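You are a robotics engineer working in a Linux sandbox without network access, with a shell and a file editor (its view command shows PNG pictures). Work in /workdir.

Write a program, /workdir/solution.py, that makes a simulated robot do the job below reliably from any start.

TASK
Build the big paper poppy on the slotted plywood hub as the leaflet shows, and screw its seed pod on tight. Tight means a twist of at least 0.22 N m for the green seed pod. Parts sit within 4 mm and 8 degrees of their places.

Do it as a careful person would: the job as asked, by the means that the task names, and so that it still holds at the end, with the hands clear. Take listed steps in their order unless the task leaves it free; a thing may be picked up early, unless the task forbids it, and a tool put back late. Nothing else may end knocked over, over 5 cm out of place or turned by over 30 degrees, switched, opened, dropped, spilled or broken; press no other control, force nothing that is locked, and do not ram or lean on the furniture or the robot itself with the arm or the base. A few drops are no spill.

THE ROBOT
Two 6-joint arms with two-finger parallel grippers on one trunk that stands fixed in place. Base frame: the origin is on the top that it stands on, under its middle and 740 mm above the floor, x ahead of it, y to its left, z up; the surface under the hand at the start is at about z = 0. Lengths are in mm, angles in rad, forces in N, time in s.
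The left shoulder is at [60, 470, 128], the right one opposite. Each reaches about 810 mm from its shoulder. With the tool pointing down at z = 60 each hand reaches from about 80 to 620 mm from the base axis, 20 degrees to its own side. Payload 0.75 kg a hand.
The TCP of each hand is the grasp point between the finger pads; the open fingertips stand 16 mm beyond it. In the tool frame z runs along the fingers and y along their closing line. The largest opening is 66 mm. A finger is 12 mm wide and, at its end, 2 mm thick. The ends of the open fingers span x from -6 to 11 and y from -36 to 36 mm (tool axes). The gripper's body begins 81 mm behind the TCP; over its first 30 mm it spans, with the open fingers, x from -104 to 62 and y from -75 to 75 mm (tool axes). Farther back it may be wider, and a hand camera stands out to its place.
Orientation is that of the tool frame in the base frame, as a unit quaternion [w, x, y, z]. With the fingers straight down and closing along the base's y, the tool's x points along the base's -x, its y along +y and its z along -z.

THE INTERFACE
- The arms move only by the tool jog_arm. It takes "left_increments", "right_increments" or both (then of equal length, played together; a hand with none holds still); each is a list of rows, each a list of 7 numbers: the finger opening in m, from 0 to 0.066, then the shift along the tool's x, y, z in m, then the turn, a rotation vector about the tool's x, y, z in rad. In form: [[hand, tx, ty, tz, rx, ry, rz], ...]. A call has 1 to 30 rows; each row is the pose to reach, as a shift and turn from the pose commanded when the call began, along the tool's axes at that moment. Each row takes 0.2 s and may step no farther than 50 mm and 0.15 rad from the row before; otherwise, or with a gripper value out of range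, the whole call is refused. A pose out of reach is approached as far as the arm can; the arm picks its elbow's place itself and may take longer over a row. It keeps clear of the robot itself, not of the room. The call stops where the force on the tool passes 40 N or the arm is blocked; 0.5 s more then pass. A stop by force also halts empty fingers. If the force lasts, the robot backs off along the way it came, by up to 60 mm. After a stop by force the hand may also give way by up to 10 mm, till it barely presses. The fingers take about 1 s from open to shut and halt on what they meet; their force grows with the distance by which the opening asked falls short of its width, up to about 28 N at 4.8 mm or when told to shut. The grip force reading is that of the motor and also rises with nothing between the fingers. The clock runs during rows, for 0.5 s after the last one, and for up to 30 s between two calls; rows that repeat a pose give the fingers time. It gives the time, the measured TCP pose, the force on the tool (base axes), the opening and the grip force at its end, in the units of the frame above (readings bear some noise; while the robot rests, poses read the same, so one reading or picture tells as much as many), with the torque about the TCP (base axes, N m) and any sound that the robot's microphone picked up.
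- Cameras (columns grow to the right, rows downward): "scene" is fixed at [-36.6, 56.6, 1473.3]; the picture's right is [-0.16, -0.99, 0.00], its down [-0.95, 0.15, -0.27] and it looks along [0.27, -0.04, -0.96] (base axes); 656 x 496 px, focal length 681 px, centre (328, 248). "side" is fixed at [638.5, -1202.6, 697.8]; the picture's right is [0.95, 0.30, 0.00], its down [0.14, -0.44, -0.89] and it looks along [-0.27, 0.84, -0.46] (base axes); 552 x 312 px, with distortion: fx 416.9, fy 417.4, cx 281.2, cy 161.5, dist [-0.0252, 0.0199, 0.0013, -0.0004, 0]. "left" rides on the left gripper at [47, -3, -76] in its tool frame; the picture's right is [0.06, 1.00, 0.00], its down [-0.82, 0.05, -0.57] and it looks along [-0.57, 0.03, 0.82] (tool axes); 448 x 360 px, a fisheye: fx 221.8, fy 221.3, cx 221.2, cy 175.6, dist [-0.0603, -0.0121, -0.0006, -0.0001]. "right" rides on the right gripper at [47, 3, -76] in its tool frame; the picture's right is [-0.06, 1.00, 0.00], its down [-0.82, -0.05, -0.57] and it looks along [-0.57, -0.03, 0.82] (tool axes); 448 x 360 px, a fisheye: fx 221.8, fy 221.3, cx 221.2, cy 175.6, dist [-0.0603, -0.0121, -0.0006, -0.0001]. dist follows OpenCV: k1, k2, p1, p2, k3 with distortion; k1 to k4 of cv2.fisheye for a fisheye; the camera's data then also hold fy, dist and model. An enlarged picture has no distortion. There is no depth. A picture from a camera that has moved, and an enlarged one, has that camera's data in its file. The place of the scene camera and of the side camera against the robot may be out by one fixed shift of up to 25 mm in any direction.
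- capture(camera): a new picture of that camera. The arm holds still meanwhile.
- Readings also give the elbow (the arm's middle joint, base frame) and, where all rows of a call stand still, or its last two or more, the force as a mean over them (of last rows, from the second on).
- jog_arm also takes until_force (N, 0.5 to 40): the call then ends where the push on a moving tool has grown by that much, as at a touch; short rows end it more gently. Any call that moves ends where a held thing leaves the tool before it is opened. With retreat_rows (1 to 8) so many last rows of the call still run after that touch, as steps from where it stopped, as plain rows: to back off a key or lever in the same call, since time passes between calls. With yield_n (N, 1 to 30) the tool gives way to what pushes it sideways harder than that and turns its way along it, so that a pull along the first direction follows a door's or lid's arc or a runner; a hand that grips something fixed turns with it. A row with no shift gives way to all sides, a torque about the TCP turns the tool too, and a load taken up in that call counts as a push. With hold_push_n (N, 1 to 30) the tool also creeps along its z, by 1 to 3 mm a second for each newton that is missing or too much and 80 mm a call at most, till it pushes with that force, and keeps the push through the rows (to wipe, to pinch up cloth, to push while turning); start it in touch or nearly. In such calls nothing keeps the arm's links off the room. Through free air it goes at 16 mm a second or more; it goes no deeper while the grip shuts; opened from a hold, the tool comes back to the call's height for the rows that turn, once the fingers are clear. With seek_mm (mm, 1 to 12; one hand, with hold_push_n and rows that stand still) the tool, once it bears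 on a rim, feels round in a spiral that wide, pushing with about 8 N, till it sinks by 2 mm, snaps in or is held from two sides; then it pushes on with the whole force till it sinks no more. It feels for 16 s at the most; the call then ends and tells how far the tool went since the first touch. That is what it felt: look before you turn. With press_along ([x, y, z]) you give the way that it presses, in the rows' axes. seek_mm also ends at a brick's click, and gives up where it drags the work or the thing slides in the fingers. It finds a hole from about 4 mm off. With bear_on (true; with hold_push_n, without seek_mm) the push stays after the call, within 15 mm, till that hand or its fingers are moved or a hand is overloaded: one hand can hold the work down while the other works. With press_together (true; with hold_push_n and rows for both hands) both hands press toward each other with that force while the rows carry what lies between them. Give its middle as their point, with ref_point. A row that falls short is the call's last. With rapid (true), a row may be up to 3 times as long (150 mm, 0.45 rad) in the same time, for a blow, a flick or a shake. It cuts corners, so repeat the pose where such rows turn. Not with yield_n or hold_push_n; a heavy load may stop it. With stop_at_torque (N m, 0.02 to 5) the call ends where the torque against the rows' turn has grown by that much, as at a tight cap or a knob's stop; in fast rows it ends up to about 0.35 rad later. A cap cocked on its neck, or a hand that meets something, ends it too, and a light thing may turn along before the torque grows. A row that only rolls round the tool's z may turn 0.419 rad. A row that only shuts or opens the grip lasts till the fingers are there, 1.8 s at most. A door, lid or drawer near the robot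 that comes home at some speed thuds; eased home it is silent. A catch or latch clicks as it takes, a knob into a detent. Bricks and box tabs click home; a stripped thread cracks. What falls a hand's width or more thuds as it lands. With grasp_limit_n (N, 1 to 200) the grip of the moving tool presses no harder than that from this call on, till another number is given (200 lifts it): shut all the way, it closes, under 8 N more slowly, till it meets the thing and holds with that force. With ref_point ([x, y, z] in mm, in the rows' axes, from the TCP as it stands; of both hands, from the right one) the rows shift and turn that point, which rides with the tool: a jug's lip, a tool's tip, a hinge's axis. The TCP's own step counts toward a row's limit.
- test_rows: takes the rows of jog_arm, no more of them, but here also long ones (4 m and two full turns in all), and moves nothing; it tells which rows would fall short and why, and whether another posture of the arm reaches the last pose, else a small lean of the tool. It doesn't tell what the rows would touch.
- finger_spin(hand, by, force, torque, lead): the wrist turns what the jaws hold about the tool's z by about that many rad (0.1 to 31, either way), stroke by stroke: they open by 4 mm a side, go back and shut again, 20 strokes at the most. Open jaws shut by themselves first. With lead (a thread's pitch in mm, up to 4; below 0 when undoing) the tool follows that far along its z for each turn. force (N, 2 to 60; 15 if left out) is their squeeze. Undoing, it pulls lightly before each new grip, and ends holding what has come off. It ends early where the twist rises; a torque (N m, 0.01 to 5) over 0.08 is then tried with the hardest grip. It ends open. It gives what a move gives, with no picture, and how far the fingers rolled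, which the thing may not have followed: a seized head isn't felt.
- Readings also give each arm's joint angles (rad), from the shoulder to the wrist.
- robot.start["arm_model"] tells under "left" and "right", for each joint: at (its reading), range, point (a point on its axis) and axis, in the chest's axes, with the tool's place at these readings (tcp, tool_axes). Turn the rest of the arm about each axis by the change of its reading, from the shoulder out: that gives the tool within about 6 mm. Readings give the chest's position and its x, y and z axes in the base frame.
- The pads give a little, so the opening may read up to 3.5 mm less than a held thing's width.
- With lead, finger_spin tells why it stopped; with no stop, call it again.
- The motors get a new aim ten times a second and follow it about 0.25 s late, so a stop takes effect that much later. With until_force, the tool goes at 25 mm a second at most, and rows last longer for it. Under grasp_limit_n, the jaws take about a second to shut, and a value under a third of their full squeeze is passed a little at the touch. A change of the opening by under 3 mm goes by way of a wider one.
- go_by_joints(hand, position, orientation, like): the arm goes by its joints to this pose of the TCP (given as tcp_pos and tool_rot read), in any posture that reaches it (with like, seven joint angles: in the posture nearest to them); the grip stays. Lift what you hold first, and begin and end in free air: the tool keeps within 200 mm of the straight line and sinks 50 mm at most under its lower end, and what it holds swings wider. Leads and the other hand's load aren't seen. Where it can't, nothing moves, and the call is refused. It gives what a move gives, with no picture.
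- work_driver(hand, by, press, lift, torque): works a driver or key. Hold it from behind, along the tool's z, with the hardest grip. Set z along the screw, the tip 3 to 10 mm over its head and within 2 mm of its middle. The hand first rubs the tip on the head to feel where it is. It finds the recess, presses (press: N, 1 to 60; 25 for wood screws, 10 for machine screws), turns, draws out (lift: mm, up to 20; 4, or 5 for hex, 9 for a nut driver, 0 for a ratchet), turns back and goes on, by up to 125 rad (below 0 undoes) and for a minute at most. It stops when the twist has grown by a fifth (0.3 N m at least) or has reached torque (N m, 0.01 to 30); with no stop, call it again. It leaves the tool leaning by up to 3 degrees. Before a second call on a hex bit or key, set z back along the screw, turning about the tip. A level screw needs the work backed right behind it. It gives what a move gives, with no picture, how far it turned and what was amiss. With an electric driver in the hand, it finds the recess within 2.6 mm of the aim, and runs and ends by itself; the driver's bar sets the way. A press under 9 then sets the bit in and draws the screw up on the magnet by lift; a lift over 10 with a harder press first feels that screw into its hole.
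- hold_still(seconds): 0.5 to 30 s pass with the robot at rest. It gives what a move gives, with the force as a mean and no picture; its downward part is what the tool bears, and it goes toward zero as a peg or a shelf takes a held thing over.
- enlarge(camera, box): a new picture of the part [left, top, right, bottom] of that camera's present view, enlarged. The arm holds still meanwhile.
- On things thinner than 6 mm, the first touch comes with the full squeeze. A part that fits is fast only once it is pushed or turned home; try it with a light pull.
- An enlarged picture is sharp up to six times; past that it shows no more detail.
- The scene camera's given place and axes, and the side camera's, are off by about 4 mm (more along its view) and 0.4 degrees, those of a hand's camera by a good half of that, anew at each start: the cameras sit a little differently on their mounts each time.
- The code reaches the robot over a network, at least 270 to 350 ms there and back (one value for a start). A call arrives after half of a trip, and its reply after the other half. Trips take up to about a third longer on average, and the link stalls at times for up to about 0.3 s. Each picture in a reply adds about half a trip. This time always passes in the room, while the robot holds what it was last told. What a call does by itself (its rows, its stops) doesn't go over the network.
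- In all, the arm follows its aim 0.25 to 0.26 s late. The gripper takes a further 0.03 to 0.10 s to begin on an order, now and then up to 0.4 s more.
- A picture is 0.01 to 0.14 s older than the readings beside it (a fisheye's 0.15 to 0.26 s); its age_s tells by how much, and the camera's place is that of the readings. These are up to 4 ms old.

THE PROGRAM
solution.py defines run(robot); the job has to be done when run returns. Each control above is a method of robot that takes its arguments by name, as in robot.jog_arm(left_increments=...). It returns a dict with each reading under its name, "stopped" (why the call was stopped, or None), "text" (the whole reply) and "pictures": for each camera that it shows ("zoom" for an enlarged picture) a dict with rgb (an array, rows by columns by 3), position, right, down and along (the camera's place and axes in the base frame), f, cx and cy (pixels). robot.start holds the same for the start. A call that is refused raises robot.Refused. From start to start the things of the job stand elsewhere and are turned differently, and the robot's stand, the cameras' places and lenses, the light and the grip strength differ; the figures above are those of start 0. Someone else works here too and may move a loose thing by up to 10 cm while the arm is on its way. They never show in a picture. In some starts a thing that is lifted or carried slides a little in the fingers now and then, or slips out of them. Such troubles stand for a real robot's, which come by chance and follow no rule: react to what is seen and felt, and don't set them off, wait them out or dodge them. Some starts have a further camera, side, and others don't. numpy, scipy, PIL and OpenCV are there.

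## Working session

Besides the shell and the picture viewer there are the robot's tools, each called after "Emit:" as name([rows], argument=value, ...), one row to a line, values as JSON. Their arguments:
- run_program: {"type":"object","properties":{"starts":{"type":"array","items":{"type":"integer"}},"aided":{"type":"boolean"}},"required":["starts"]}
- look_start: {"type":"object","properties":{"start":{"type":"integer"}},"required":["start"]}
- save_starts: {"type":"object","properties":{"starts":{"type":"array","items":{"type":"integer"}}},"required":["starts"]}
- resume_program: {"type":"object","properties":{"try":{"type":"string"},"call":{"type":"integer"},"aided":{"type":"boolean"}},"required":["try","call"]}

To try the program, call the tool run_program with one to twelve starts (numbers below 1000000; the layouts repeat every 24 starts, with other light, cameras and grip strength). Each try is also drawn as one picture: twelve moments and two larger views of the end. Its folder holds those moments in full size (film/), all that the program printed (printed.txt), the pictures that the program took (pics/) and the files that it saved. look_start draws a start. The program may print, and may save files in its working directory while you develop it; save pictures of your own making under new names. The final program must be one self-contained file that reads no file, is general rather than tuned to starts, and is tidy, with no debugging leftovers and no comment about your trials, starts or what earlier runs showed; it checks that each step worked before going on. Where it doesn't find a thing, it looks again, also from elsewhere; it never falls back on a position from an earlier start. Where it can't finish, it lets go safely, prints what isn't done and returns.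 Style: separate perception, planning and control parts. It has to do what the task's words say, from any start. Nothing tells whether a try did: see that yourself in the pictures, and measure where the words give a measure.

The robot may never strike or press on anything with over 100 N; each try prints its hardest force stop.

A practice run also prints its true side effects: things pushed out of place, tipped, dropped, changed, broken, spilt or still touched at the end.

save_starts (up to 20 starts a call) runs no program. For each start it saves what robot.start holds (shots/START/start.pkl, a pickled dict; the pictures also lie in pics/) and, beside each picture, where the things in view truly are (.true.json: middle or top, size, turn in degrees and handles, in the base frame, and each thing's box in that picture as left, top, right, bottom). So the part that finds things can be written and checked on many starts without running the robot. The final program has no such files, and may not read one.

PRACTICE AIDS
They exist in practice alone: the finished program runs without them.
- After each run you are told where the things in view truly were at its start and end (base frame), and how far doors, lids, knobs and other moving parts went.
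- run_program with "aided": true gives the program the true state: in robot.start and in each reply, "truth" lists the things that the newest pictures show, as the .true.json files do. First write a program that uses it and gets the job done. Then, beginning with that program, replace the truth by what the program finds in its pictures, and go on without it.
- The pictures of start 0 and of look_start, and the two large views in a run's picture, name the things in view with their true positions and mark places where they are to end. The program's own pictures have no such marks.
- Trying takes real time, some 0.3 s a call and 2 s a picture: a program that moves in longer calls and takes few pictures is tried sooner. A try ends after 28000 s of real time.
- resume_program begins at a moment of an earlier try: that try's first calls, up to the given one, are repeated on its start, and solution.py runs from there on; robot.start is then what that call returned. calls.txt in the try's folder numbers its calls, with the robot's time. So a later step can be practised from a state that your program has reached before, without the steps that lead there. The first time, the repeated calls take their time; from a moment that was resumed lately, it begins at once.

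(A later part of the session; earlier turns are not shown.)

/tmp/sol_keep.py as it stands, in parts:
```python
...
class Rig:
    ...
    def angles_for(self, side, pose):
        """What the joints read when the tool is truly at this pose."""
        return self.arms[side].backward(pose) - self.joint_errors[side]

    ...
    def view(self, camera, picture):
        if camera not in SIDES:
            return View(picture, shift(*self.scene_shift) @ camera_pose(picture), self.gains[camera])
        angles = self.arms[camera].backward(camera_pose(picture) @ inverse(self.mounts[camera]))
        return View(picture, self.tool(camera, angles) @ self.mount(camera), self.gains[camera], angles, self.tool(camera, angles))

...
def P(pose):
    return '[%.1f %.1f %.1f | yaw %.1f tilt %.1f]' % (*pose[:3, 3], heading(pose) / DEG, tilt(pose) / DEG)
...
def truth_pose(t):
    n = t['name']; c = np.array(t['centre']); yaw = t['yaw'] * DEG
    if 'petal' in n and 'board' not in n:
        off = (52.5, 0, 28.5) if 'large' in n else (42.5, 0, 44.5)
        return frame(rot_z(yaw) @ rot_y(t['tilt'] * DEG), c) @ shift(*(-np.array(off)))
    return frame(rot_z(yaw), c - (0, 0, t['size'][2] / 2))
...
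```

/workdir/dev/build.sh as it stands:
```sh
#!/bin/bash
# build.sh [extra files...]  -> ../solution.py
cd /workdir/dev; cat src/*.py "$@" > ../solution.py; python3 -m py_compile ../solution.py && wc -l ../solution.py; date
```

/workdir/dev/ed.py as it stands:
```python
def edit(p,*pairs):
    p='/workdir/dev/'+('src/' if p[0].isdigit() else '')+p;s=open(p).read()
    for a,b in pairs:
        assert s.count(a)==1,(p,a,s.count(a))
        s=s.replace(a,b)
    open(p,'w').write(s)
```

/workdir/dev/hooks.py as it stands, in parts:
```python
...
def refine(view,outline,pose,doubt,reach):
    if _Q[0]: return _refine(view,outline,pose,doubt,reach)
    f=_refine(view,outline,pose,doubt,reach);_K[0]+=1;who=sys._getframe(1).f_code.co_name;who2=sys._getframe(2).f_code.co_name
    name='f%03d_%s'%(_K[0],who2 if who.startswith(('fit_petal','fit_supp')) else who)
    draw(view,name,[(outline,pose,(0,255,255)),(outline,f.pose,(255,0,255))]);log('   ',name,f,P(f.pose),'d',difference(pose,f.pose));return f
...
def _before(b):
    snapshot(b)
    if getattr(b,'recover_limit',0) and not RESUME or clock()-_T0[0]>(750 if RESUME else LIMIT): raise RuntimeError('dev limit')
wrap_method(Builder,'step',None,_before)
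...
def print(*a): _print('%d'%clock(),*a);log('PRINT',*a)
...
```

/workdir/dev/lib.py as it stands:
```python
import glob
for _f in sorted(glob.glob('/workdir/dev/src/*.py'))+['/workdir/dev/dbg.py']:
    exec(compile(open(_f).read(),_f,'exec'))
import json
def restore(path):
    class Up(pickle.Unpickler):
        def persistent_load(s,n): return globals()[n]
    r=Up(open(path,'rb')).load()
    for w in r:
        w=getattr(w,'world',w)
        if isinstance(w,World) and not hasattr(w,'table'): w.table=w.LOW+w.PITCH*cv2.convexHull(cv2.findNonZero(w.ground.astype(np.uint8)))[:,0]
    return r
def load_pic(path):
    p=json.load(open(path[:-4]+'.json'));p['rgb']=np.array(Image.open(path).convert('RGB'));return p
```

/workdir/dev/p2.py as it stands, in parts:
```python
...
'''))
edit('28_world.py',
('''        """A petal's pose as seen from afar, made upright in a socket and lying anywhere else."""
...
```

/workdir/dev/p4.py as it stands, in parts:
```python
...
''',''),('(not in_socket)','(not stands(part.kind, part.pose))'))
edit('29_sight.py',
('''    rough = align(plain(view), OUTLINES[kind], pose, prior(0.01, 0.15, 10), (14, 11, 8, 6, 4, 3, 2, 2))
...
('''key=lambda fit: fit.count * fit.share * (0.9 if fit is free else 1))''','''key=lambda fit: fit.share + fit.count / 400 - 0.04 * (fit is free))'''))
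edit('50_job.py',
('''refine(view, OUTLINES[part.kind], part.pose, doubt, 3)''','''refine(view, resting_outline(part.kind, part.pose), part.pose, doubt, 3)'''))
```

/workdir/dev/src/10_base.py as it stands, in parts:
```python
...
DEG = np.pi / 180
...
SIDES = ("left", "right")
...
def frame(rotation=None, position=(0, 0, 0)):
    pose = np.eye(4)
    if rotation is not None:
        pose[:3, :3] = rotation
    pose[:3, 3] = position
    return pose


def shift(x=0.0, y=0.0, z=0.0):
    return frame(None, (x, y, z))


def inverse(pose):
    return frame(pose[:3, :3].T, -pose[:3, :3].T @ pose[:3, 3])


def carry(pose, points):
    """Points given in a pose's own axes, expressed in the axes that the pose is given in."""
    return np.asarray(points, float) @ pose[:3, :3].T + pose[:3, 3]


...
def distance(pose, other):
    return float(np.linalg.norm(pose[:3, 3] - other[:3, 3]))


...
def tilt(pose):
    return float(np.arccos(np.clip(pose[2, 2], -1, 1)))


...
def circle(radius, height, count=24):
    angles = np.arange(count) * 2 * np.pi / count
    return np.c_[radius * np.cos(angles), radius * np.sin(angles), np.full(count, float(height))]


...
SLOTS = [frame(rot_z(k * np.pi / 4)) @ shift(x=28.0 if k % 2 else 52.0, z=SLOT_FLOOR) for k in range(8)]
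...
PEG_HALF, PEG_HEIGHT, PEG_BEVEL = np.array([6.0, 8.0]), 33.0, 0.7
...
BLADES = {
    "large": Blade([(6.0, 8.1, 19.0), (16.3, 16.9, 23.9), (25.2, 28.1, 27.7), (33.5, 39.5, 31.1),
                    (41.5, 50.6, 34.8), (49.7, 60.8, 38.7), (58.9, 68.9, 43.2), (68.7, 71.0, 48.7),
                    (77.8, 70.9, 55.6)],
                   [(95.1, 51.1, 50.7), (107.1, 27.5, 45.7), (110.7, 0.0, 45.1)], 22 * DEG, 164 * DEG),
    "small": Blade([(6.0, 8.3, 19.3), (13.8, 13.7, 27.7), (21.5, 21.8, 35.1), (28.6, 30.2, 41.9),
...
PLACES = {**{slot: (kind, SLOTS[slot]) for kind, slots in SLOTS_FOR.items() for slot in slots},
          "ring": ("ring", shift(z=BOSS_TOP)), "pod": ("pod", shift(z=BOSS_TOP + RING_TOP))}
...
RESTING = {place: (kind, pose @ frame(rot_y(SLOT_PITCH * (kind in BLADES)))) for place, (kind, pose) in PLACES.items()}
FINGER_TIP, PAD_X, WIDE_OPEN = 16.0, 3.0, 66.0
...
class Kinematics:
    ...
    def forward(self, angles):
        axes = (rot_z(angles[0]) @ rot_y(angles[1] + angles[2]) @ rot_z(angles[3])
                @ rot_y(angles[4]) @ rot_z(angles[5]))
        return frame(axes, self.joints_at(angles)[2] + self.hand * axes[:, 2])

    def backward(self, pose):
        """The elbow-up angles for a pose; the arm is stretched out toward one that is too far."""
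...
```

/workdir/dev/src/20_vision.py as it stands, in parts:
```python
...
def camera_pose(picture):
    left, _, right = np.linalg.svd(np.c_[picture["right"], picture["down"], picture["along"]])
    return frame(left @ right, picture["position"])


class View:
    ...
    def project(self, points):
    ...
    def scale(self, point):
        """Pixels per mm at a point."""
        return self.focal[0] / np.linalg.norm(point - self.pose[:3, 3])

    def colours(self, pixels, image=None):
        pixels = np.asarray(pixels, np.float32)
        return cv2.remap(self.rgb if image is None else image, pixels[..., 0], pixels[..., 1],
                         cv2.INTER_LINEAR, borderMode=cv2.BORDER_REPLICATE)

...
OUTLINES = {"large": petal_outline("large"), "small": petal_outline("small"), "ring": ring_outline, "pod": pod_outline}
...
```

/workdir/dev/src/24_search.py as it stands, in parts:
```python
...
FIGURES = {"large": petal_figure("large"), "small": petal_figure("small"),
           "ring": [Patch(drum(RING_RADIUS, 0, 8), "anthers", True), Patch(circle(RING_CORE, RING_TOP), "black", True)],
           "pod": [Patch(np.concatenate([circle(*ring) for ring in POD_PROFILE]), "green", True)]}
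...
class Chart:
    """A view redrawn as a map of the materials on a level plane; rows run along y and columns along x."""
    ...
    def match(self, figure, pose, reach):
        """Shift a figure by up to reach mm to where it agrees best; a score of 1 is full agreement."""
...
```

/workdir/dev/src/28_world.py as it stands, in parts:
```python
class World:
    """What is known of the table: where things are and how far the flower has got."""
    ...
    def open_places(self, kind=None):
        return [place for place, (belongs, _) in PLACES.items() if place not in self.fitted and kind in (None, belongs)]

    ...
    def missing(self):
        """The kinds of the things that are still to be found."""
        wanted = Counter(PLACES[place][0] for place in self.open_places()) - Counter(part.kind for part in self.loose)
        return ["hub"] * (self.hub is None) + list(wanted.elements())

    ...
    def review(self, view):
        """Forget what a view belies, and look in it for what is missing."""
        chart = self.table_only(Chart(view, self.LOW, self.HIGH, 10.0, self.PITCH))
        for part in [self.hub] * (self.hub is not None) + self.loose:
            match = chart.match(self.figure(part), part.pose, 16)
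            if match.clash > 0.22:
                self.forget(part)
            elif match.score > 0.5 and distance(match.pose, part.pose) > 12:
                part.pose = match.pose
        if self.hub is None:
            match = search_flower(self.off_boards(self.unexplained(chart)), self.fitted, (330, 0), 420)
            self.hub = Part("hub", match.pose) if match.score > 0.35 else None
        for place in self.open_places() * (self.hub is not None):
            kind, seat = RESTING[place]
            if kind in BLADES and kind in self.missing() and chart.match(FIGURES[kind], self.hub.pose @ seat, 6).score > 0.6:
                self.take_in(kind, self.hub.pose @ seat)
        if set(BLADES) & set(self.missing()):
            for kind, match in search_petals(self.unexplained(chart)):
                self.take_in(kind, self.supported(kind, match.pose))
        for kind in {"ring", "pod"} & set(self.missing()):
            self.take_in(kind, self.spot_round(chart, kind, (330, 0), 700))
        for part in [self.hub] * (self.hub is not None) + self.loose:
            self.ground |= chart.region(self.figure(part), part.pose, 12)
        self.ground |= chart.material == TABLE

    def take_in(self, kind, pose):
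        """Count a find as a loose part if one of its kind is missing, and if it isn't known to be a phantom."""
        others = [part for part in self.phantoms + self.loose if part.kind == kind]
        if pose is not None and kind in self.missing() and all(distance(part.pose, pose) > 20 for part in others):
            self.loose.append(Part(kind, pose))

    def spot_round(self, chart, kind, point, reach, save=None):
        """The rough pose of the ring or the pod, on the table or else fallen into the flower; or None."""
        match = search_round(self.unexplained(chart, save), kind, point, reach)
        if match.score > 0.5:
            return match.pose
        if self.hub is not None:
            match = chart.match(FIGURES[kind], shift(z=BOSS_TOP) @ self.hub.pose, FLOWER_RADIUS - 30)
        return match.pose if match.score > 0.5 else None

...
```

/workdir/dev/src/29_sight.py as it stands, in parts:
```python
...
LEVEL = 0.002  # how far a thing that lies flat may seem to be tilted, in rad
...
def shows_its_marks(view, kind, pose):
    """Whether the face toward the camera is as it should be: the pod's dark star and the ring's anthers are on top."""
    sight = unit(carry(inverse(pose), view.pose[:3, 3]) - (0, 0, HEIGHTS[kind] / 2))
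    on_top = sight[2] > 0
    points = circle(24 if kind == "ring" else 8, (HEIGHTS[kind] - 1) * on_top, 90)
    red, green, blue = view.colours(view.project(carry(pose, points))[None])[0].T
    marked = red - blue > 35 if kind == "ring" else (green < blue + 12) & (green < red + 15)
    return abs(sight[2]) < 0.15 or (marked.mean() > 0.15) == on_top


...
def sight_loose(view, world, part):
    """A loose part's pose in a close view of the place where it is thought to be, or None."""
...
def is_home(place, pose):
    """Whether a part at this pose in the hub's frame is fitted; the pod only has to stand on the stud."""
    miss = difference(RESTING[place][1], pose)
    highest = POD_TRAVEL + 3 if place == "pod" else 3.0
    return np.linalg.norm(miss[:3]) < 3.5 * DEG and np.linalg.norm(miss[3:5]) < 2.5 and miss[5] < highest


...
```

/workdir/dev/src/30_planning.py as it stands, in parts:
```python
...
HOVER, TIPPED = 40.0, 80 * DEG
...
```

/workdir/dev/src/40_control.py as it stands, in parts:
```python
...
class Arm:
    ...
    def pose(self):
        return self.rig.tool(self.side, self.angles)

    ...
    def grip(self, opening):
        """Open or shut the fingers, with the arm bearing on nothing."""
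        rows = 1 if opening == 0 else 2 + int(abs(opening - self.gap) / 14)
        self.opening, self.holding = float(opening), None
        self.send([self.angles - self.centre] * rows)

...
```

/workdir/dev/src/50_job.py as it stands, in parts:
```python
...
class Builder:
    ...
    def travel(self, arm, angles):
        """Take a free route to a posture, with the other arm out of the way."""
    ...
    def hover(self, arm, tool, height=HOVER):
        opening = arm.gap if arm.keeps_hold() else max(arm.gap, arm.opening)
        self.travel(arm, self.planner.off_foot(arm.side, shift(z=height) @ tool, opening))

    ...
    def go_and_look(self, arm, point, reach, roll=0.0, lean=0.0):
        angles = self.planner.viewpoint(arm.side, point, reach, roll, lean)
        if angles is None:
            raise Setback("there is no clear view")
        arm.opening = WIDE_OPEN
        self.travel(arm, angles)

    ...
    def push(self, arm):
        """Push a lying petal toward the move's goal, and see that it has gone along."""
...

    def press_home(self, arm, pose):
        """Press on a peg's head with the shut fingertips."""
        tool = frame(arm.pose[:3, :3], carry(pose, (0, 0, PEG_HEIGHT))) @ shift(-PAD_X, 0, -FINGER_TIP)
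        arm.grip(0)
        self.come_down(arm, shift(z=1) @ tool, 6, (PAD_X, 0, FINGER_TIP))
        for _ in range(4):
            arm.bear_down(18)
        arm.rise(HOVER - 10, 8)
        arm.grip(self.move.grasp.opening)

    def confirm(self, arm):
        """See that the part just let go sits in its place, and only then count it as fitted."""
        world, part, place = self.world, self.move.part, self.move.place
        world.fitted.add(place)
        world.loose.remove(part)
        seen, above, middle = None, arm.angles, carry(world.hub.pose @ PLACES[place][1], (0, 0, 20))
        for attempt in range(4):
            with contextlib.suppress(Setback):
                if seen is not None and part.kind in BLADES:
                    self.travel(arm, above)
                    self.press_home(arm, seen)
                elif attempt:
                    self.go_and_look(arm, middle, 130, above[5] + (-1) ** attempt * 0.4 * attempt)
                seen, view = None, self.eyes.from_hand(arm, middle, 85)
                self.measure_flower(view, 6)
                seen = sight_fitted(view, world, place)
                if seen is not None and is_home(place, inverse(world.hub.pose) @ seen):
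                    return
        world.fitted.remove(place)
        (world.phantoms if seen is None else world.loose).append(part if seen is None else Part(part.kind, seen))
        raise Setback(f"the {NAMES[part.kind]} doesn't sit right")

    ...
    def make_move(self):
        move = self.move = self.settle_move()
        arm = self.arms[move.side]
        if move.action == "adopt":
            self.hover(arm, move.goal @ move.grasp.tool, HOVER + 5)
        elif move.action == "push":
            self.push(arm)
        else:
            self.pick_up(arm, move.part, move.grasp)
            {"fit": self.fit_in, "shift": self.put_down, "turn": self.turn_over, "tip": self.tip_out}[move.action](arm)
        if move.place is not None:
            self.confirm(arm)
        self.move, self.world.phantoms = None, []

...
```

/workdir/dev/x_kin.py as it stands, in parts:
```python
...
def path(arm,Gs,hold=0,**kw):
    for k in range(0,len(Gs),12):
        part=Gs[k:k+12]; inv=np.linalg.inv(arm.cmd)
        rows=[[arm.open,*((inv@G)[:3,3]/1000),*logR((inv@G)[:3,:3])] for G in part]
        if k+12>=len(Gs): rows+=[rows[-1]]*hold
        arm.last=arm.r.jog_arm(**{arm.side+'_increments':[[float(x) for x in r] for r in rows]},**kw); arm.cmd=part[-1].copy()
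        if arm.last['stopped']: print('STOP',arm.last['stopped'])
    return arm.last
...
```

```bash
cd /workdir/runs; ls -d 037*; R=037_start5; ls $R/pics | tail -30 | tr '\n' ' '; grep -n "enlarge" $R/calls.txt | tail -22 | cut -c1-170; grep STEP $R/log.txt | tail -3; f=$(ls $R/pics/*zoom*.json | tail -1); cat $f | tr -d ' \n' | cut -c1-900
```

```text
037_start14
037_start15
037_start16
037_start18
037_start19
037_start20
037_start21
037_start22
037_start23
037_start3
037_start31
037_start34ls: cannot access '037_start5/pics': No such file or directory
grep: 037_start5/calls.txt: No such file or directory
grep: 037_start5/log.txt: No such file or directory
ls: cannot access '037_start5/pics/*zoom*.json': No such file or directory
```

```bash
cd /workdir/runs; R=037_start16; ls $R/pics | tail -22 | tr '\n' ' '; grep -n "enlarge\|capture" $R/calls.txt | tail -22 | cut -c1-170; grep STEP $R/log.txt | tail -3; sed -n '/^def resting_outline/,/^def fitted_outline/p' /workdir/dev/src/20_vision.py; sed -n '/^def petal_outline/,/^def resting_outline/p' /workdir/dev/src/20_vision.py | head -70
```

```text
570_zoom.json 570_zoom.png 571_left.json 571_left.png 573_zoom.json 573_zoom.png 587_zoom.json 587_zoom.png 599_zoom.json 599_zoom.png 611_zoom.json 611_zoom.png 621_zoom.json 621_zoom.png 634_zoom.json 634_zoom.png 644_zoom.json 644_zoom.png 658_zoom.json 658_zoom.png 674_zoom.json 674_zoom.png 491:491 927.1 s capture
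495:495 937.0 s capture
497:497 943.6 s enlarge
499:499 945.6 s enlarge
506:506 960.0 s enlarge
507:507 960.5 s enlarge
511:511 966.1 s enlarge
513:513 968.8 s enlarge
517:517 974.7 s enlarge
518:518 975.1 s capture
522:522 985.9 s capture
524:524 993.0 s enlarge
525:525 993.4 s capture
527:527 999.5 s enlarge
541:541 1024.3 s enlarge
552:552 1044.2 s enlarge
564:564 1064.9 s enlarge
574:574 1082.7 s enlarge
586:586 1105.3 s enlarge
596:596 1132.9 s enlarge
609:609 1165.8 s enlarge
625:625 1188.8 s enlarge
 866 STEP call 459 fitted ['0', '1', '2', '3', '4', '5', '6', '7']
 926 STEP call 491 fitted ['0', '1', '2', '3', '4', '5', '6', '7', 'ring']
 974 STEP call 518 fitted ['0', '1', '2', '3', '4', '5', '6', '7', 'pod', 'ring']
def resting_outline(kind, pose):
    """What shows of a part at rest in some pose: an upright petal has its foot in a socket or a slot."""
    def outline(eye):
        mark = OUTLINES[kind](eye)
        return marks(*mark, mark.points[:, 2] > HUB_TOP - SLOT_FLOOR + 1) if stands(kind, pose) else mark
    return outline


def fitted_outline(place, fitted):
def petal_outline(kind):
    blade = BLADES[kind]
    along = np.r_[np.linspace(0.05, 0.19, 6), np.linspace(0.32, 0.97, 18)]
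    edge, run = blade.side(along), unit(blade.side(along, 1))
    inward = unit((blade.spine(along) - edge) * (1.6, 1, 1.6))
    sides = [marks(edge * flip, run * flip, inward * flip, np.where(along < 0.25, DARK, RED), 0.45)
             for flip in ((1, 1, 1), (1, -1, 1))]
    across = np.linspace(0.03, 0.97, 24)
    rim = marks(blade.rim(across), unit(blade.rim(across, 1)), unit(blade.root - blade.rim(across)), RED, 2.0)
    paper = joined(sides + [rim])

    def outline(eye):
        peg = peg_marks(eye)
        corners = cv2.convexHull(seen_from(eye, PEG_CORNERS * (1.2, 1.15, 1)).astype(np.float32))[:, 0]
        clear_peg = ~inside_polygon(seen_from(eye, peg.points - peg.inward), seen_from(eye, blade.border))
        clear_paper = ~inside_polygon(seen_from(eye, paper.points), corners)
        return joined([marks(*peg, clear_peg), marks(*paper, clear_paper)])
    return outline


def slot_marks(slot):
    steps, parts = np.linspace(-0.8, 0.8, 7), []
    for run, across in ((0, 1), (1, 0)):
        for sign in (1, -1):
            points = np.full((len(steps), 3), HUB_TOP - SLOT_FLOOR)
            points[:, run], points[:, across] = steps * SLOT_HALF[run], sign * SLOT_HALF[across]
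            parts.append(marks(carry(slot, points), slot[:3, run], -sign * slot[:3, across], DARK, 0.06))
    return joined(parts)


def silhouette(eye, profile, count=72):
    """Evenly spaced points on the outer edge of a convex round body, given by its radii at some heights."""
    points = np.concatenate([circle(radius, height, count) for radius, height in profile])
    flat = seen_from(eye, points)
    hull = cv2.convexHull(flat.astype(np.float32) * 1000, returnPoints=False)[:, 0]
    loop = np.r_[hull, hull[0]]
    way = np.r_[0, np.linalg.norm(np.diff(flat[loop], axis=0), axis=1).cumsum()]
    return np.transpose([np.interp(np.arange(count) / count * way[-1], way, column) for column in points[loop].T])


def unhidden(eye, mark, fitted, own=None):
    """The marks, in the hub's frame, that neither the hub's post nor what is fitted to it stands in front of."""
    bodies = [(drum(BOSS_RADIUS, HUB_TOP, BOSS_TOP), True), (drum(STUD_RADIUS, BOSS_TOP, STUD_TOP, 12), True)] * (own not in ("ring", "pod", "post"))
    for place in set(fitted) - {own}:
        kind, pose = RESTING[place]
        if kind in BLADES and own not in ("ring", "pod", "post"):
            bodies += [(carry(pose, PEG_CORNERS.clip((-9, -9, HUB_TOP - SLOT_FLOOR), 99)), True)]
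            bodies += [(carry(pose, BLADES[kind].border * (1, 1.08, 1)), False)] * (kind == "small" or own not in SLOTS_FOR["small"])
        elif kind not in BLADES and own != "pod" and (kind, own) != ("ring", "post"):
            bodies += [(carry(pose, drum(RING_RADIUS + 2, 0, RING_TOP) if kind == "ring" else drum(POD_RADIUS, 0, POD_TOP)), True)]
    beside, hidden = seen_from(eye, mark.points - 0.7 * mark.inward), np.zeros(len(mark.points), bool)
    for points, convex in bodies:
        polygon = seen_from(eye, points)
        hidden |= inside_polygon(beside, cv2.convexHull(polygon.astype(np.float32))[:, 0] if convex else polygon)
    return marks(*mark, ~hidden)


def flower_outline(fitted):
    """The hub's slots and rim, and the pegs that stand in it."""
    slots = joined([slot_marks(slot) for slot in SLOTS])

    def outline(eye):
        def faces_eye(points, outward):
            return ((eye - points) * outward).sum(1) > 0
        rim = [circle_marks(HUB_RADIUS, HUB_TOP, WOOD, 0.25, 90, keep=lambda *ring: ~faces_eye(*ring)),
               circle_marks(HUB_RADIUS, 0.2, WOOD, 0.4, 90, keep=faces_eye)]
        parts = [unhidden(eye, joined([slots] + rim), fitted)]
        for slot in set(fitted) & set(range(8)):
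            petal = fitted_outline(slot, fitted)(carry(inverse(RESTING[slot][1]), eye))
            peg = marks(*petal._replace(spread=petal.spread + 0.35), np.abs(petal.points[:, :2]).max(1) < PEG_HALF[1] + 0.1)
```

```bash
cd /workdir/dev; cat > t_roll.py <<'E'
from lib import *
import sys,os,re as R
def pics_of(run):
    calls=[int(l.split()[0]) for l in open(run+'/calls.txt') if l.split()[-1] in('enlarge','capture')]
    fs=sorted(f for f in glob.glob(run+'/pics/*.png') if not os.path.basename(f).startswith('000'))
    fs.sort(key=lambda f:int(os.path.basename(f).split('_')[0]))
    return calls,fs
def hand_view(b,f,gap=66):
    p=load_pic(f)
    side=min(SIDES,key=lambda s:np.abs(b.rig.arms[s].forward(b.rig.arms[s].backward(camera_pose(p)@inverse(b.rig.mounts[s])))@b.rig.mounts[s]-camera_pose(p)).sum())
    return side,p
if __name__=='__main__':
  for run in sorted(glob.glob('/workdir/runs/'+sys.argv[1])):
    calls,fs=pics_of(run)
    print(run[-11:],len(calls),len(fs))
    states=sorted(glob.glob(run+'/state*.pkl'));ns=[int(s[-8:-4]) for s in states]
    for s,n in zip(states,ns):
        b=restore(s)[0];w=b.world
        if not b.calibrated or not w.fitted: continue
        k=[i for i,c in enumerate(calls) if c>n][0]
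        if 'scene' not in fs[k]: continue
        v=b.rig.view('scene',load_pic(fs[k]))
        chart=Chart(v,World.LOW,World.HIGH,10.0,2.0)
        row=[]
        for place in range(8):
            kind,seat=RESTING[place];m=chart.match(FIGURES[kind],w.hub.pose@seat,10)
            row.append(('*' if place in w.fitted else ' ')+'%.2f'%m.clash)
        print('  ',n,*row)
E
python3 t_roll.py '037_start1[469]' 2>&1 | tail -40
```

```text
037_start14 162 162
   120  1.32  1.20  1.32  1.00 *0.03  1.05  1.34  1.20
   152  1.32  1.20  1.32  1.02 *0.04  0.84 *0.04  1.07
   188 *0.04  0.93  1.32  1.03 *0.03  0.85 *0.04  0.91
   221 *0.04  0.90 *0.03  0.85 *0.03  0.86 *0.05  0.91
   254 *0.08  0.90 *0.04  0.84 *0.03  0.85 *0.07 *0.06
   270 *0.08  0.91 *0.04  0.84 *0.03  0.85 *0.07 *0.06
   292 *0.08  0.91 *0.04  0.84 *0.03  0.85 *0.07 *0.06
   353 *0.09  0.91 *0.04  0.85 *0.03 *0.05 *0.10 *0.06
   376 *0.09  0.91 *0.04  0.85 *0.03 *0.05 *0.10 *0.06
   397 *0.09  0.91 *0.04  0.85 *0.03 *0.05 *0.10 *0.06
   433 *0.12 *0.06 *0.05  0.85 *0.03 *0.06 *0.10 *0.06
   449 *0.12 *0.06 *0.05  0.85 *0.03 *0.06 *0.10 *0.06
   460 *0.12 *0.06 *0.05  0.85 *0.03 *0.06 *0.10 *0.06
   473 *0.12 *0.06 *0.05  0.85 *0.03 *0.06 *0.10 *0.06
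Traceback (most recent call last):
  File "/workdir/dev/t_roll.py", line 20, in <module>
    k=[i for i,c in enumerate(calls) if c>n][0]
      ~~~~~~~~~~~~~~~~~~~~~~~~~~~~~~~~~~~~~~^^^
IndexError: list index out of range
```

```bash
cd /workdir/runs; grep -h "confirm [0-7]" 03[5-9]_*/log.txt 040*/log.txt | grep -v None | sed -E 's/.*confirm [0-7] \(([^ ]+) ([^ ]+) ([^ ]+) deg, ([^ ]+) ([^ ]+) ([^ ]+) mm.*/\1 \2 \3 \4 \5 \6/' | python3 -c "
import sys,numpy as np
a=np.loadtxt(sys.stdin);print(len(a));print(np.percentile(a,[0,1,5,50,95,99,100],axis=0).round(1))"; grep -h "confirm \(ring\|pod\)" 03[5-9]_*/log.txt 040*/log.txt | cut -c1-80 | awk '{print $3,$10}' | sort | tr '\n' ';' | cut -c1-900;  grep -c "confirm.*None" 037*/log.txt | tr '\n' ' '
```

```text
152
[[ -3.   -1.5  -1.7  -1.5  -0.7 -12.4]
 [ -2.8  -0.9  -1.1  -1.2  -0.7  -0.3]
 [ -1.7  -0.6  -0.7  -0.7  -0.5  -0.1]
 [ -0.2   0.1  -0.1   0.2  -0.1   0.9]
 [  1.3   0.9   0.7   0.7   0.3   2.3]
 [  2.6   1.3   1.    0.9   0.5   3. ]
 [  3.    3.5   1.2   0.9   0.6   4.1]]
pod -160.0;pod -160.0;pod -160.0;pod -160.0;pod 7.14;pod 7.50;pod 7.67;pod 7.70;pod 7.78;pod 7.89;pod 8.59;pod 8.62;pod 8.63;pod 8.74;pod 8.77;pod 9.07;pod 9.08;ring 0.87;ring 1.17;ring 1.18;ring 1.57;ring 1.65;ring 1.68;ring 1.76;ring 1.89;ring 2.00;ring 2.09;ring 2.09;ring 2.13;ring 2.14;ring 2.26;ring 2.51;
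037_start14/log.txt:0 037_start15/log.txt:0 037_start16/log.txt:0 037_start18/log.txt:0 037_start19/log.txt:0 037_start20/log.txt:0 037_start21/log.txt:0 037_start22/log.txt:0 037_start23/log.txt:0 037_start3/log.txt:0 037_start31/log.txt:0 037_start34/log.txt:0 
```

```bash
cd /workdir/dev; cat > /tmp/e.py <<'E'
from ed import edit
edit('28_world.py',
('''        for place in self.open_places() * (self.hub is not None):
            kind, seat = RESTING[place]
            if kind in BLADES and kind in self.missing() and chart.match(FIGURES[kind], self.hub.pose @ seat, 6).score > 0.6:
                self.take_in(kind, self.hub.pose @ seat)
''','''        if self.hub is not None:
            self.review_slots(chart)
'''),
('''    def take_in(self, kind, pose):
''','''    def review_slots(self, chart):
        """Strike off fitted petals that aren't there, and take in missing ones that seem to stand in a slot."""
        for slot in range(len(SLOTS)):
            kind, seat = RESTING[slot]
            match = chart.match(FIGURES[kind], self.hub.pose @ seat, 16 if slot in self.fitted else 6)
            if match.clash > 0.5:
                self.fitted.discard(slot)
            elif match.score > 0.6 and slot not in self.fitted:
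                self.take_in(kind, self.hub.pose @ seat)

    def take_in(self, kind, pose):
'''))
edit('29_sight.py',
("and miss[5] < highest","and -2.5 < miss[5] < highest"))
edit('50_job.py',
('''    def press_home(self, arm, pose):
        """Press on a peg's head with the shut fingertips."""
        tool = frame(arm.pose[:3, :3], carry(pose, (0, 0, PEG_HEIGHT))) @ shift(-PAD_X, 0, -FINGER_TIP)
        arm.grip(0)
''','''    def press_home(self, arm, pose):
        """Press on a peg's head with the shut fingertips."""
        tool = self.move.goal @ self.move.grasp.tool
        self.hover(arm, tool, HOVER + 5)
        tool = frame(tool[:3, :3], carry(pose, (0, 0, PEG_HEIGHT))) @ shift(-PAD_X, 0, -FINGER_TIP)
        arm.grip(0)
'''),
('''        """See that the part just let go sits in its place, and only then count it as fitted."""
        world, part, place = self.world, self.move.part, self.move.place
''','''        """See that the move's part sits in its place, and only then count it as fitted.

        A part that the hand has just set in is seen from where the hand is; any other look is from the side.
        """
        world, move, part, place = self.world, self.move, self.move.part, self.move.place
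'''),
('''        seen, above, middle = None, arm.angles, carry(world.hub.pose @ PLACES[place][1], (0, 0, 20))
        for attempt in range(4):
            with contextlib.suppress(Setback):
                if seen is not None and part.kind in BLADES:
                    self.travel(arm, above)
                    self.press_home(arm, seen)
                elif attempt:
                    self.go_and_look(arm, middle, 130, above[5] + (-1) ** attempt * 0.4 * attempt)
''','''        seen, middle = None, carry(world.hub.pose @ PLACES[place][1], (0, 0, 20))
        roll = self.rig.angles_for(arm.side, move.goal @ move.grasp.tool)[5]
        for turn in (0, 1.2, 0.8, 1.6) if move.action == "fit" else (1.2, 0.8, 1.6):
            with contextlib.suppress(Setback):
                if seen is not None and part.kind in BLADES:
                    self.press_home(arm, seen)
                if turn:
                    self.go_and_look(arm, middle, 130, roll - np.copysign(turn, roll))
'''),
('''        if move.action == "adopt":
            self.hover(arm, move.goal @ move.grasp.tool, HOVER + 5)
        elif move.action == "push":
            self.push(arm)
        else:
''','''        if move.action == "push":
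            self.push(arm)
        elif move.action != "adopt":
'''))
E
PYTHONPATH=. python3 /tmp/e.py; sed -n '/^class Arm/,/^class Eyes/p' src/40_control.py
```

```text
class Arm:
    """Moves one tool along true poses, against the friction and sag of its soft joints.

    A joint stands still while its lag (reading less command) is within band of centre. To move it,
    the command has to lead by band; the arm learns both from each move.
    """

    BAND = np.array([5.0, 13.0, 5.5, 1.5, 2.5, 5.0]) / 1000
    STILL = np.array([0.8, 1.2, 1.2, 1.5, 1.5, 3.0]) / 1000
    STIFFNESS = 255000.0  # N mm for each rad of lag
    ROW_SHIFT, ROW_TURN = 46.0, 0.14

    def __init__(self, robot, rig, side):
        self.robot, self.rig, self.side, self.kin = robot, rig, side, rig.arms[side]
        self.band, self.centre, self.sense = self.BAND.copy(), np.zeros(6), np.zeros(6)
        self.opening, self.holding = WIDE_OPEN, None  # the opening asked for, and the width of what is held
        self.note(robot.start)
        self.command = self.angles.copy()

    def note(self, reply):
        self.reply = reply
        self.angles = self.rig.read_angles(self.side, reply)
        self.force = np.array(reply[self.side + "_ft_force"], float)
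        self.moment = np.array(reply[self.side + "_moment"], float)
        self.gap = float(reply[self.side + "_opening"])

    @property
    def pose(self):
        return self.rig.tool(self.side, self.angles)

    def rows(self, commands):
        back = inverse(self.kin.forward(self.command))
        steps = [back @ self.kin.forward(command) for command in commands]
        return np.array([np.r_[self.opening / 1000, step[:3, 3] / 1000, turn_vector(step)] for step in steps])

    def subdivide(self, commands):
        """Put in further commands wherever two lie more than a row apart."""
        result, last = [], self.command
        for command in commands:
            count = 1
            while not self.fits_rows([last + (command - last) * k / count for k in range(count + 1)]):
                count += 1 + count // 8
            result += [last + (command - last) * k / count for k in range(1, count + 1)]
            last = command
        return result

    def fits_rows(self, commands):
        poses = [self.kin.forward(command) for command in commands]
        return all(distance(a, b) < self.ROW_SHIFT and np.trace(a[:3, :3].T @ b[:3, :3]) > 1 + 2 * np.cos(self.ROW_TURN)
                   for a, b in zip(poses, poses[1:]))

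    def jog(self, rows, **options):
        try:
            self.note(self.robot.jog_arm(**{self.side + "_increments": np.asarray(rows).tolist()}, **options))
        except self.robot.Refused as refusal:
            self.relax()
            raise Setback(f"the {self.side} arm refused a move: {refusal}") from refusal
        short = re.search(r"out of reach[^:]*: row (\d+)", self.reply["text"])
        if short:
            row = np.asarray(rows[int(short[1]) - 1])
            command = self.kin.backward(self.kin.forward(self.command) @ nudge(np.r_[row[4:], 1000 * row[1:4]]))
            self.kin.refused.append((command + self.centre, Planner.DARING[1]))
            self.relax()
            raise Setback(f"the {self.side} arm can't reach there")
        return self.reply["stopped"]

    def may_pass(self, targets):
        """Ask the robot whether it would let the arm go through some readings, or hold it back from its body."""
        ends = [self.angles] + targets
        commands = [angles - self.centre for first, second in zip(ends, targets) for angles in np.linspace(first, second, 5)[1:]]
        with contextlib.suppress(self.robot.Refused):
            return "robot's body" not in self.robot.test_rows(**{self.side + "_increments": self.rows(commands).tolist()})["text"]
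        return True

    def keeps_hold(self):
        return self.holding is not None and abs(self.gap - self.holding) < 4

    def send(self, commands, **options):
        """Play joint commands as rows, in as few calls as may be."""
        commands = self.subdivide(commands)
        while commands:
            rows = self.rows(commands[:30])
            fine = np.linalg.norm(np.diff(rows[:, 4:], axis=0), axis=1) < 0.149
            count = len(rows) if fine.all() else int(fine.argmin()) + 1
            stopped = self.jog(rows[:count], **options)
            if stopped:
                self.relax()
                raise Setback(f"the {self.side} arm stopped: {stopped}")
            self.command, commands = commands[count - 1], commands[count:]
        if self.holding is not None and not self.keeps_hold():
            raise Setback(f"something has slipped in the {self.side} hand")

    def follow(self, targets, learn=True, **options):
        """Lead the joints through the given readings."""
        before, earlier_sense = self.angles, self.sense
        place, commands = before.copy(), []
        for target in targets:
            moves = np.abs(target - place) > self.STILL
            sense = np.sign(target - place) * moves
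            place = np.where(moves, target, place)
            commands.append(place - self.centre + sense * self.band)
        self.send(commands, **options)
        if not learn:
            self.sense = np.zeros(6)
            return
        lag = self.angles - self.command
        short = (targets[-1] - self.angles) * sense
        reverses = (sense * earlier_sense < 0) & (np.abs(targets[-1] - before) < 0.06)
        self.band = np.clip(self.band + 0.2 * short * reverses, 0.6 * self.BAND, 1.6 * self.BAND)
        trust = np.clip(np.abs(targets[-1] - before)[:3].max() / 0.1, 0.4, 1.0)
        found = np.where(sense != 0, lag + sense * self.band, np.clip(self.centre, lag - self.band, lag + self.band))
        self.centre = self.centre + trust * (found - self.centre)
        self.sense = np.where(sense != 0, sense, earlier_sense)

    def glide(self, goal, step=25.0, **options):
        """Move the tool along a straight line, step mm a row."""
        way = difference(self.pose, goal)
        count = int(max(np.linalg.norm(way[3:]) / step, np.linalg.norm(way[:3]) / 0.12)) + 1
        poses = [self.pose @ nudge(way * k / count) for k in range(1, count + 1)]
        self.follow([self.rig.angles_for(self.side, pose) for pose in poses], **options)

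    def rise(self, height, step=10.0):
        self.glide(shift(z=height) @ self.pose, step)

    def touch_down(self, depth):
        """Go straight down until the tool or its load meets something, by depth mm at the most."""
        with contextlib.suppress(Setback):
            self.glide(shift(z=-depth) @ self.pose, 5, learn=False, until_force=6)

    def downward(self, tool):
        """How the readings change for each mm that the tool sinks."""
        return (self.rig.angles_for(self.side, shift(z=-10) @ tool) - self.rig.angles_for(self.side, tool)) / 10

    def close_in(self, goal, point, within, tries=5):
        """Come down onto a pose until a point of the tool is within so many mm sideways of its aim.

        Each try takes the same run-up, so that friction does the same each time and can be allowed for,
        and leaves every joint ready to go on sinking.
        """
        target, down = self.rig.angles_for(self.side, goal), self.downward(goal)
        sense = np.where(down < 0, -1.0, 1.0)
        run_up = 9 * down + 0.005 * sense
        for _ in range(tries):
            aim = target - self.centre + sense * self.band
            start = aim - run_up - 2 * sense * self.band
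            self.send([start] * 2 + [aim - run_up * share for share in (0.9, 0.55, 0.25, 0.0)])
            self.centre = self.centre + 0.8 * (self.angles - target)
            miss = carry(goal, point) - carry(self.pose, point)
            if np.linalg.norm(miss[:2]) < within and abs(miss[2]) < 1.5:
                break
        self.sense = sense

    def sink(self, depth, step=3.0):
        """Go on down from where close_in ended."""
        pose, here = self.pose, self.rig.angles_for(self.side, self.pose)
        count = int(depth / step) + 1
        self.send([self.command + self.rig.angles_for(self.side, shift(z=-depth * k / count) @ pose) - here for k in range(1, count + 1)])

    def levers(self):
        """The torque on each joint, in N mm, for each newton that the tool presses down with."""
        outward = np.array([np.cos(self.angles[0]), np.sin(self.angles[0]), 0])
        shoulder, elbow, wrist = ((self.pose[:3, 3] - joint) @ outward for joint in self.kin.joints_at(self.angles))
        return np.array([0, shoulder, elbow, 0, wrist, 0])

    def bear_down(self, force):
        """Press straight down on what the tool rests on, with about that many newtons."""
        levers = self.levers()
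        lead = self.band * np.sign(levers) * (np.abs(levers) > 20) + force * levers / self.STIFFNESS
        self.send([self.angles - self.centre + lead * share for share in (0.5, 0.8, 1.0)])

    def seek(self, width, force):
        """Let the tool feel for a hole below it."""
        self.jog([[self.opening / 1000] + [0.0] * 6] * 3, hold_push_n=force, seek_mm=width, press_along=(-self.pose[2, :3]).tolist())
        self.relax()

    def roll(self, angle, rate=0.4, pitch=0.0, **options):
        """Turn about the tool's own z, rate rad a row, following a thread; tells whether the turn was cut short."""
        count, sink = int(abs(angle) / rate) + 1, pitch * angle / (2 * np.pi)
        stopped = self.jog([[self.opening / 1000, 0, 0, sink * share / 1000, 0, 0, angle * share]
                            for share in np.arange(1, count + 1) / count], **options)
        self.command = self.command + self.downward(self.pose) * sink + (0, 0, 0, 0, 0, angle)
        return bool(stopped)

    def grip(self, opening):
        """Open or shut the fingers, with the arm bearing on nothing."""
        rows = 1 if opening == 0 else 2 + int(abs(opening - self.gap) / 14)
        self.opening, self.holding = float(opening), None
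        self.send([self.angles - self.centre] * rows)

    def seize(self, width):
        """Shut the fingers; tells whether they have met something of about that width."""
        self.grip(0)
        self.holding = self.gap if abs(self.gap - width) < 4 else None
        return self.keeps_hold()

    def relax(self):
        """Take the present posture as the command, after the robot has moved or stopped by itself."""
        self.command, self.sense = self.angles - self.centre, np.zeros(6)
        self.resync()

    def resync(self):
        """Tell the robot the command outright, so that both agree on it."""
        pose = self.kin.forward(self.command)
        x, y, z, w = Rotation.from_matrix(pose[:3, :3]).as_quat().tolist()
        try:
            self.note(self.robot.go_by_joints(hand=self.side, position=pose[:3, 3].tolist(), orientation=[w, x, y, z],
                                              like=list(self.reply[self.side + "_joint angles"])))
        except self.robot.Refused:
            self.command = self.angles.copy()


class Eyes:
```

```bash
cd /workdir/dev; cat t_flip.py | head -30; cat > t_star.py <<'E'
from lib import *
import sys
rows=[];tiles=[]
for f in sorted(glob.glob('/workdir/runs/0[34]*/loose*.pkl')):
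    try: v,w,part,truth=restore(f)
    except Exception as e: continue
    if part.kind!='pod': continue
    v.rgb=v.rgb.astype(np.float32)
    t=[x for x in truth if 'pod' in x['name']]
    if not t: continue
    tp=truth_pose(t[0])
    if distance(tp,part.pose)>60: continue
    ti=tilt(tp)/DEG
    if 30<ti<150: continue
    pose=shift(*tp[:2,3],0)
    fit=refine(v,OUTLINES['pod'],pose,(LEVEL,LEVEL,LEVEL,5,5,5),6)
    pts=circle(8,29,90);c=v.colours(v.project(carry(fit.pose,pts))[None])[0]
    r,g,b=c.T;m=((g<b+12)&(g<r+15)).mean()
    lo,hi=np.percentile(g,[12,88])
    ft=np.abs(np.fft.rfft(g))/g.sum()
    print(f[14:],'tilt %3.0f sh %.2f px/mm %.1f marked %.2f contrast %.2f'%(ti,fit.share,v.scale(tp[:3,3]),m,lo/hi),'harm',ft[3:12].argmax()+3,ft[3:12].max().round(3))
E
python3 t_star.py 2>&1 | tail -60
```

```text
exec(open('/workdir/dev/lib.py').read())
ims=[]
for kind in ('ring','pod','small','large'):
    for k in range(4):
        v,w,part,tr=restore('/workdir/runs/038_start3/c_%s_%d.pkl'%(kind,k));v.rgb=v.rgb.astype(np.float32)
        part.pose[2,3]=0
        t0=time.time();f=sight_loose(v,w,part)
        print(kind,k,None if f is None else '%.2f/%d %s'%(f.share,f.count,P(f.pose)),'%.1fs'%(time.time()-t0))
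        draw(v,'/tmp/t_%s_%d'%(kind,k),[(OUTLINES[kind],f.pose,(255,0,255))] if f else [])
for n in (136,140,145,149,154,158):
    v,w,part,tr=restore('/workdir/runs/037_start14/loose%d.pkl'%n);v.rgb=v.rgb.astype(np.float32)
    f=sight_loose(v,w,part);print(n,part.kind,None if f is None else '%.2f/%d %s'%(f.share,f.count,P(f.pose)))
031_start11/loose020.pkl tilt   0 sh 0.96 px/mm 2.1 marked 0.30 contrast 0.40 harm 9 0.226
031_start11/loose130.pkl tilt   0 sh 0.97 px/mm 2.0 marked 0.32 contrast 0.41 harm 9 0.23
031_start13/loose133.pkl tilt   0 sh 0.97 px/mm 2.1 marked 0.31 contrast 0.44 harm 9 0.216
031_start14/loose084.pkl tilt   0 sh 0.97 px/mm 2.0 marked 0.33 contrast 0.42 harm 9 0.227
031_start16/loose009.pkl tilt   0 sh 0.97 px/mm 2.1 marked 0.27 contrast 0.42 harm 9 0.225
031_start17/loose009.pkl tilt   0 sh 1.00 px/mm 1.9 marked 0.31 contrast 0.40 harm 9 0.232
031_start17/loose138.pkl tilt   0 sh 0.99 px/mm 2.0 marked 0.32 contrast 0.46 harm 9 0.204
031_start9/loose137.pkl tilt   0 sh 0.97 px/mm 2.0 marked 0.28 contrast 0.43 harm 9 0.21
035_start16/loose133.pkl tilt   0 sh 0.99 px/mm 2.0 marked 0.24 contrast 0.42 harm 9 0.224
037_start14/loose110.pkl tilt   0 sh 0.97 px/mm 2.0 marked 0.33 contrast 0.42 harm 9 0.221
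037_start15/loose148.pkl tilt   0 sh 1.00 px/mm 1.8 marked 0.30 contrast 0.41 harm 9 0.235
037_start16/loose009.pkl tilt   0 sh 0.97 px/mm 1.9 marked 0.26 contrast 0.42 harm 9 0.224
037_start16/loose129.pkl tilt   0 sh 0.99 px/mm 2.0 marked 0.26 contrast 0.42 harm 9 0.224
037_start18/loose136.pkl tilt   0 sh 0.97 px/mm 1.9 marked 0.21 contrast 0.43 harm 9 0.215
037_start19/loose013.pkl tilt   0 sh 0.96 px/mm 2.0 marked 0.36 contrast 0.38 harm 9 0.241
037_start19/loose137.pkl tilt   0 sh 0.96 px/mm 2.0 marked 0.40 contrast 0.41 harm 9 0.239
037_start20/loose148.pkl tilt   0 sh 1.00 px/mm 1.9 marked 0.30 contrast 0.41 harm 9 0.237
037_start21/loose015.pkl tilt   0 sh 0.97 px/mm 1.8 marked 0.30 contrast 0.41 harm 9 0.234
037_start21/loose133.pkl tilt   0 sh 0.97 px/mm 2.0 marked 0.33 contrast 0.40 harm 9 0.233
037_start22/loose132.pkl tilt   0 sh 1.00 px/mm 1.9 marked 0.30 contrast 0.39 harm 9 0.25
037_start23/loose074.pkl tilt   0 sh 0.03 px/mm 1.9 marked 0.00 contrast 0.88 harm 3 0.003
037_start23/loose188.pkl tilt   0 sh 0.08 px/mm 1.8 marked 0.00 contrast 0.88 harm 3 0.006
037_start3/loose138.pkl tilt   0 sh 0.99 px/mm 2.0 marked 0.37 contrast 0.40 harm 9 0.24
037_start31/loose123.pkl tilt   0 sh 0.95 px/mm 2.0 marked 0.32 contrast 0.40 harm 9 0.231
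037_start34/loose142.pkl tilt   0 sh 1.00 px/mm 1.8 marked 0.29 contrast 0.41 harm 9 0.239
038_start3/loose004.pkl tilt   0 sh 0.97 px/mm 2.0 marked 0.33 contrast 0.41 harm 9 0.237
039_start3/loose001.pkl tilt   0 sh 0.42 px/mm 2.0 marked 0.00 contrast 0.87 harm 3 0.01
040_start48/loose009.pkl tilt   0 sh 0.99 px/mm 2.0 marked 0.30 contrast 0.43 harm 9 0.215
040_start49/loose095.pkl tilt   0 sh 0.97 px/mm 1.9 marked 0.30 contrast 0.42 harm 9 0.226
040_start49/loose109.pkl tilt   0 sh 0.56 px/mm 1.8 marked 0.59 contrast 0.32 harm 9 0.191
040_start49/loose110.pkl tilt   0 sh 0.61 px/mm 0.8 marked 0.00 contrast 0.54 harm 9 0.101
040_start49/loose112.pkl tilt   0 sh 0.51 px/mm 1.1 marked 0.52 contrast 0.33 harm 9 0.146
040_start49/loose114.pkl tilt   0 sh 0.82 px/mm 2.5 marked 0.62 contrast 0.35 harm 9 0.171
040_start50/loose185.pkl tilt   0 sh 0.95 px/mm 2.1 marked 0.28 contrast 0.42 harm 9 0.217
040_start52/loose118.pkl tilt   0 sh 1.00 px/mm 2.0 marked 0.31 contrast 0.42 harm 9 0.188
040_start52/loose269.pkl tilt   0 sh 0.97 px/mm 2.0 marked 0.31 contrast 0.44 harm 9 0.193
040_start52/loose272.pkl tilt   0 sh 0.99 px/mm 2.0 marked 0.32 contrast 0.40 harm 9 0.213
040_start53/loose009.pkl tilt   0 sh 0.97 px/mm 1.9 marked 0.30 contrast 0.42 harm 9 0.231
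040_start53/loose216.pkl tilt   0 sh 1.00 px/mm 1.9 marked 0.30 contrast 0.41 harm 9 0.235
040_start53/loose219.pkl tilt   0 sh 0.97 px/mm 1.9 marked 0.37 contrast 0.41 harm 9 0.235
040_start54/loose009.pkl tilt   0 sh 0.99 px/mm 1.9 marked 0.30 contrast 0.41 harm 9 0.228
041_start54/loose012.pkl tilt   0 sh 0.99 px/mm 2.0 marked 0.30 contrast 0.46 harm 9 0.208
042_start49/loose068.pkl tilt   0 sh 0.99 px/mm 2.0 marked 0.30 contrast 0.42 harm 9 0.226
```

```bash
cd /workdir/dev; python3 t_flip.py 2>&1 | grep pod > /tmp/before.txt; cat > /tmp/e.py <<'E'
from ed import edit
edit('29_sight.py',
('''    marked = red - blue > 35 if kind == "ring" else (green < blue + 12) & (green < red + 15)
''','''    marked = red - blue > 35 if kind == "ring" else green < 0.7 * np.percentile(green, 88)
'''))
E
PYTHONPATH=. python3 /tmp/e.py;  python3 t_flip.py 2>&1 | grep pod | paste /tmp/before.txt - | cut -c1-200; cat > /tmp/t.py <<'E'
from lib import *
for f in ['040_start49/loose110','040_start49/loose109','040_start49/loose112','040_start49/loose114','039_start3/loose001']:
    v,w,part,truth=restore('/workdir/runs/'+f+'.pkl');v.rgb=v.rgb.astype(np.float32)
    r=sight_loose(v,w,part);print(f,None if r is None else '%.2f %s'%(r.share,P(r.pose)),[P(truth_pose(t)) for t in truth if 'pod' in t['name']])
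E
PYTHONPATH=. python3 /tmp/t.py
```

```text
pod 0 0.94/88 [243.0 -16.4 17.2 | yaw 108.4 tilt 90.2] 0.8s	pod 0 0.94/88 [243.0 -16.4 17.2 | yaw 108.4 tilt 90.2] 0.7s
pod 1 0.99/93 [242.2 -15.5 13.1 | yaw 104.9 tilt 92.6] 0.8s	pod 1 0.99/93 [242.2 -15.5 13.1 | yaw 104.9 tilt 92.6] 0.8s
pod 2 1.00/94 [243.3 -17.0 16.1 | yaw -74.6 tilt 88.3] 0.7s	pod 2 1.00/94 [243.3 -17.0 16.1 | yaw -74.6 tilt 88.3] 0.7s
pod 3 0.78/70 [243.3 -15.4 16.5 | yaw -136.4 tilt 89.8] 0.7s	pod 3 0.78/70 [243.3 -15.4 16.5 | yaw -136.4 tilt 89.8] 0.7sTraceback (most recent call last):
  File "/tmp/t.py", line 1, in <module>
    from lib import *
  File "/workdir/dev/lib.py", line 3, in <module>
    exec(compile(open(_f).read(),_f,'exec'))
    ~~~~^^^^^^^^^^^^^^^^^^^^^^^^^^^^^^^^^^^^
  File "/workdir/dev/src/10_base.py", line 14, in <module>
    import cv2
ModuleNotFoundError: No module named 'cv2'
```

```bash
cd /workdir/dev; PYTHONPATH=.:$PYTHONPATH python3 /tmp/t.py; sed -i "s#^RESUME=.*#RESUME=['/workdir/runs/040_start49/state0683.pkl']#" hooks.py; sed -i 's/750 if RESUME/900 if RESUME/' hooks.py; ./build.sh dbg.py hooks.py
```

```text
040_start49/loose110 0.62 [178.2 -93.9 2.4 | yaw 0.0 tilt 0.0] ['[178.0 -94.0 0.0 | yaw -97.0 tilt 0.0]']
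040_start49/loose109 None ['[178.0 -94.0 0.0 | yaw -97.0 tilt 0.0]']
040_start49/loose112 None ['[178.0 -94.0 0.0 | yaw -97.0 tilt 0.0]']
040_start49/loose114 0.82 [178.6 -95.0 -0.4 | yaw -0.0 tilt 0.0] ['[178.0 -94.0 0.0 | yaw -97.0 tilt 0.0]']
039_start3/loose001 1.00 [243.0 -16.7 16.6 | yaw -75.2 tilt 89.3] ['[249.0 -28.0 2.0 | yaw -150.0 tilt 0.0]']
2822 ../solution.py
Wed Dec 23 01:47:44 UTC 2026
```

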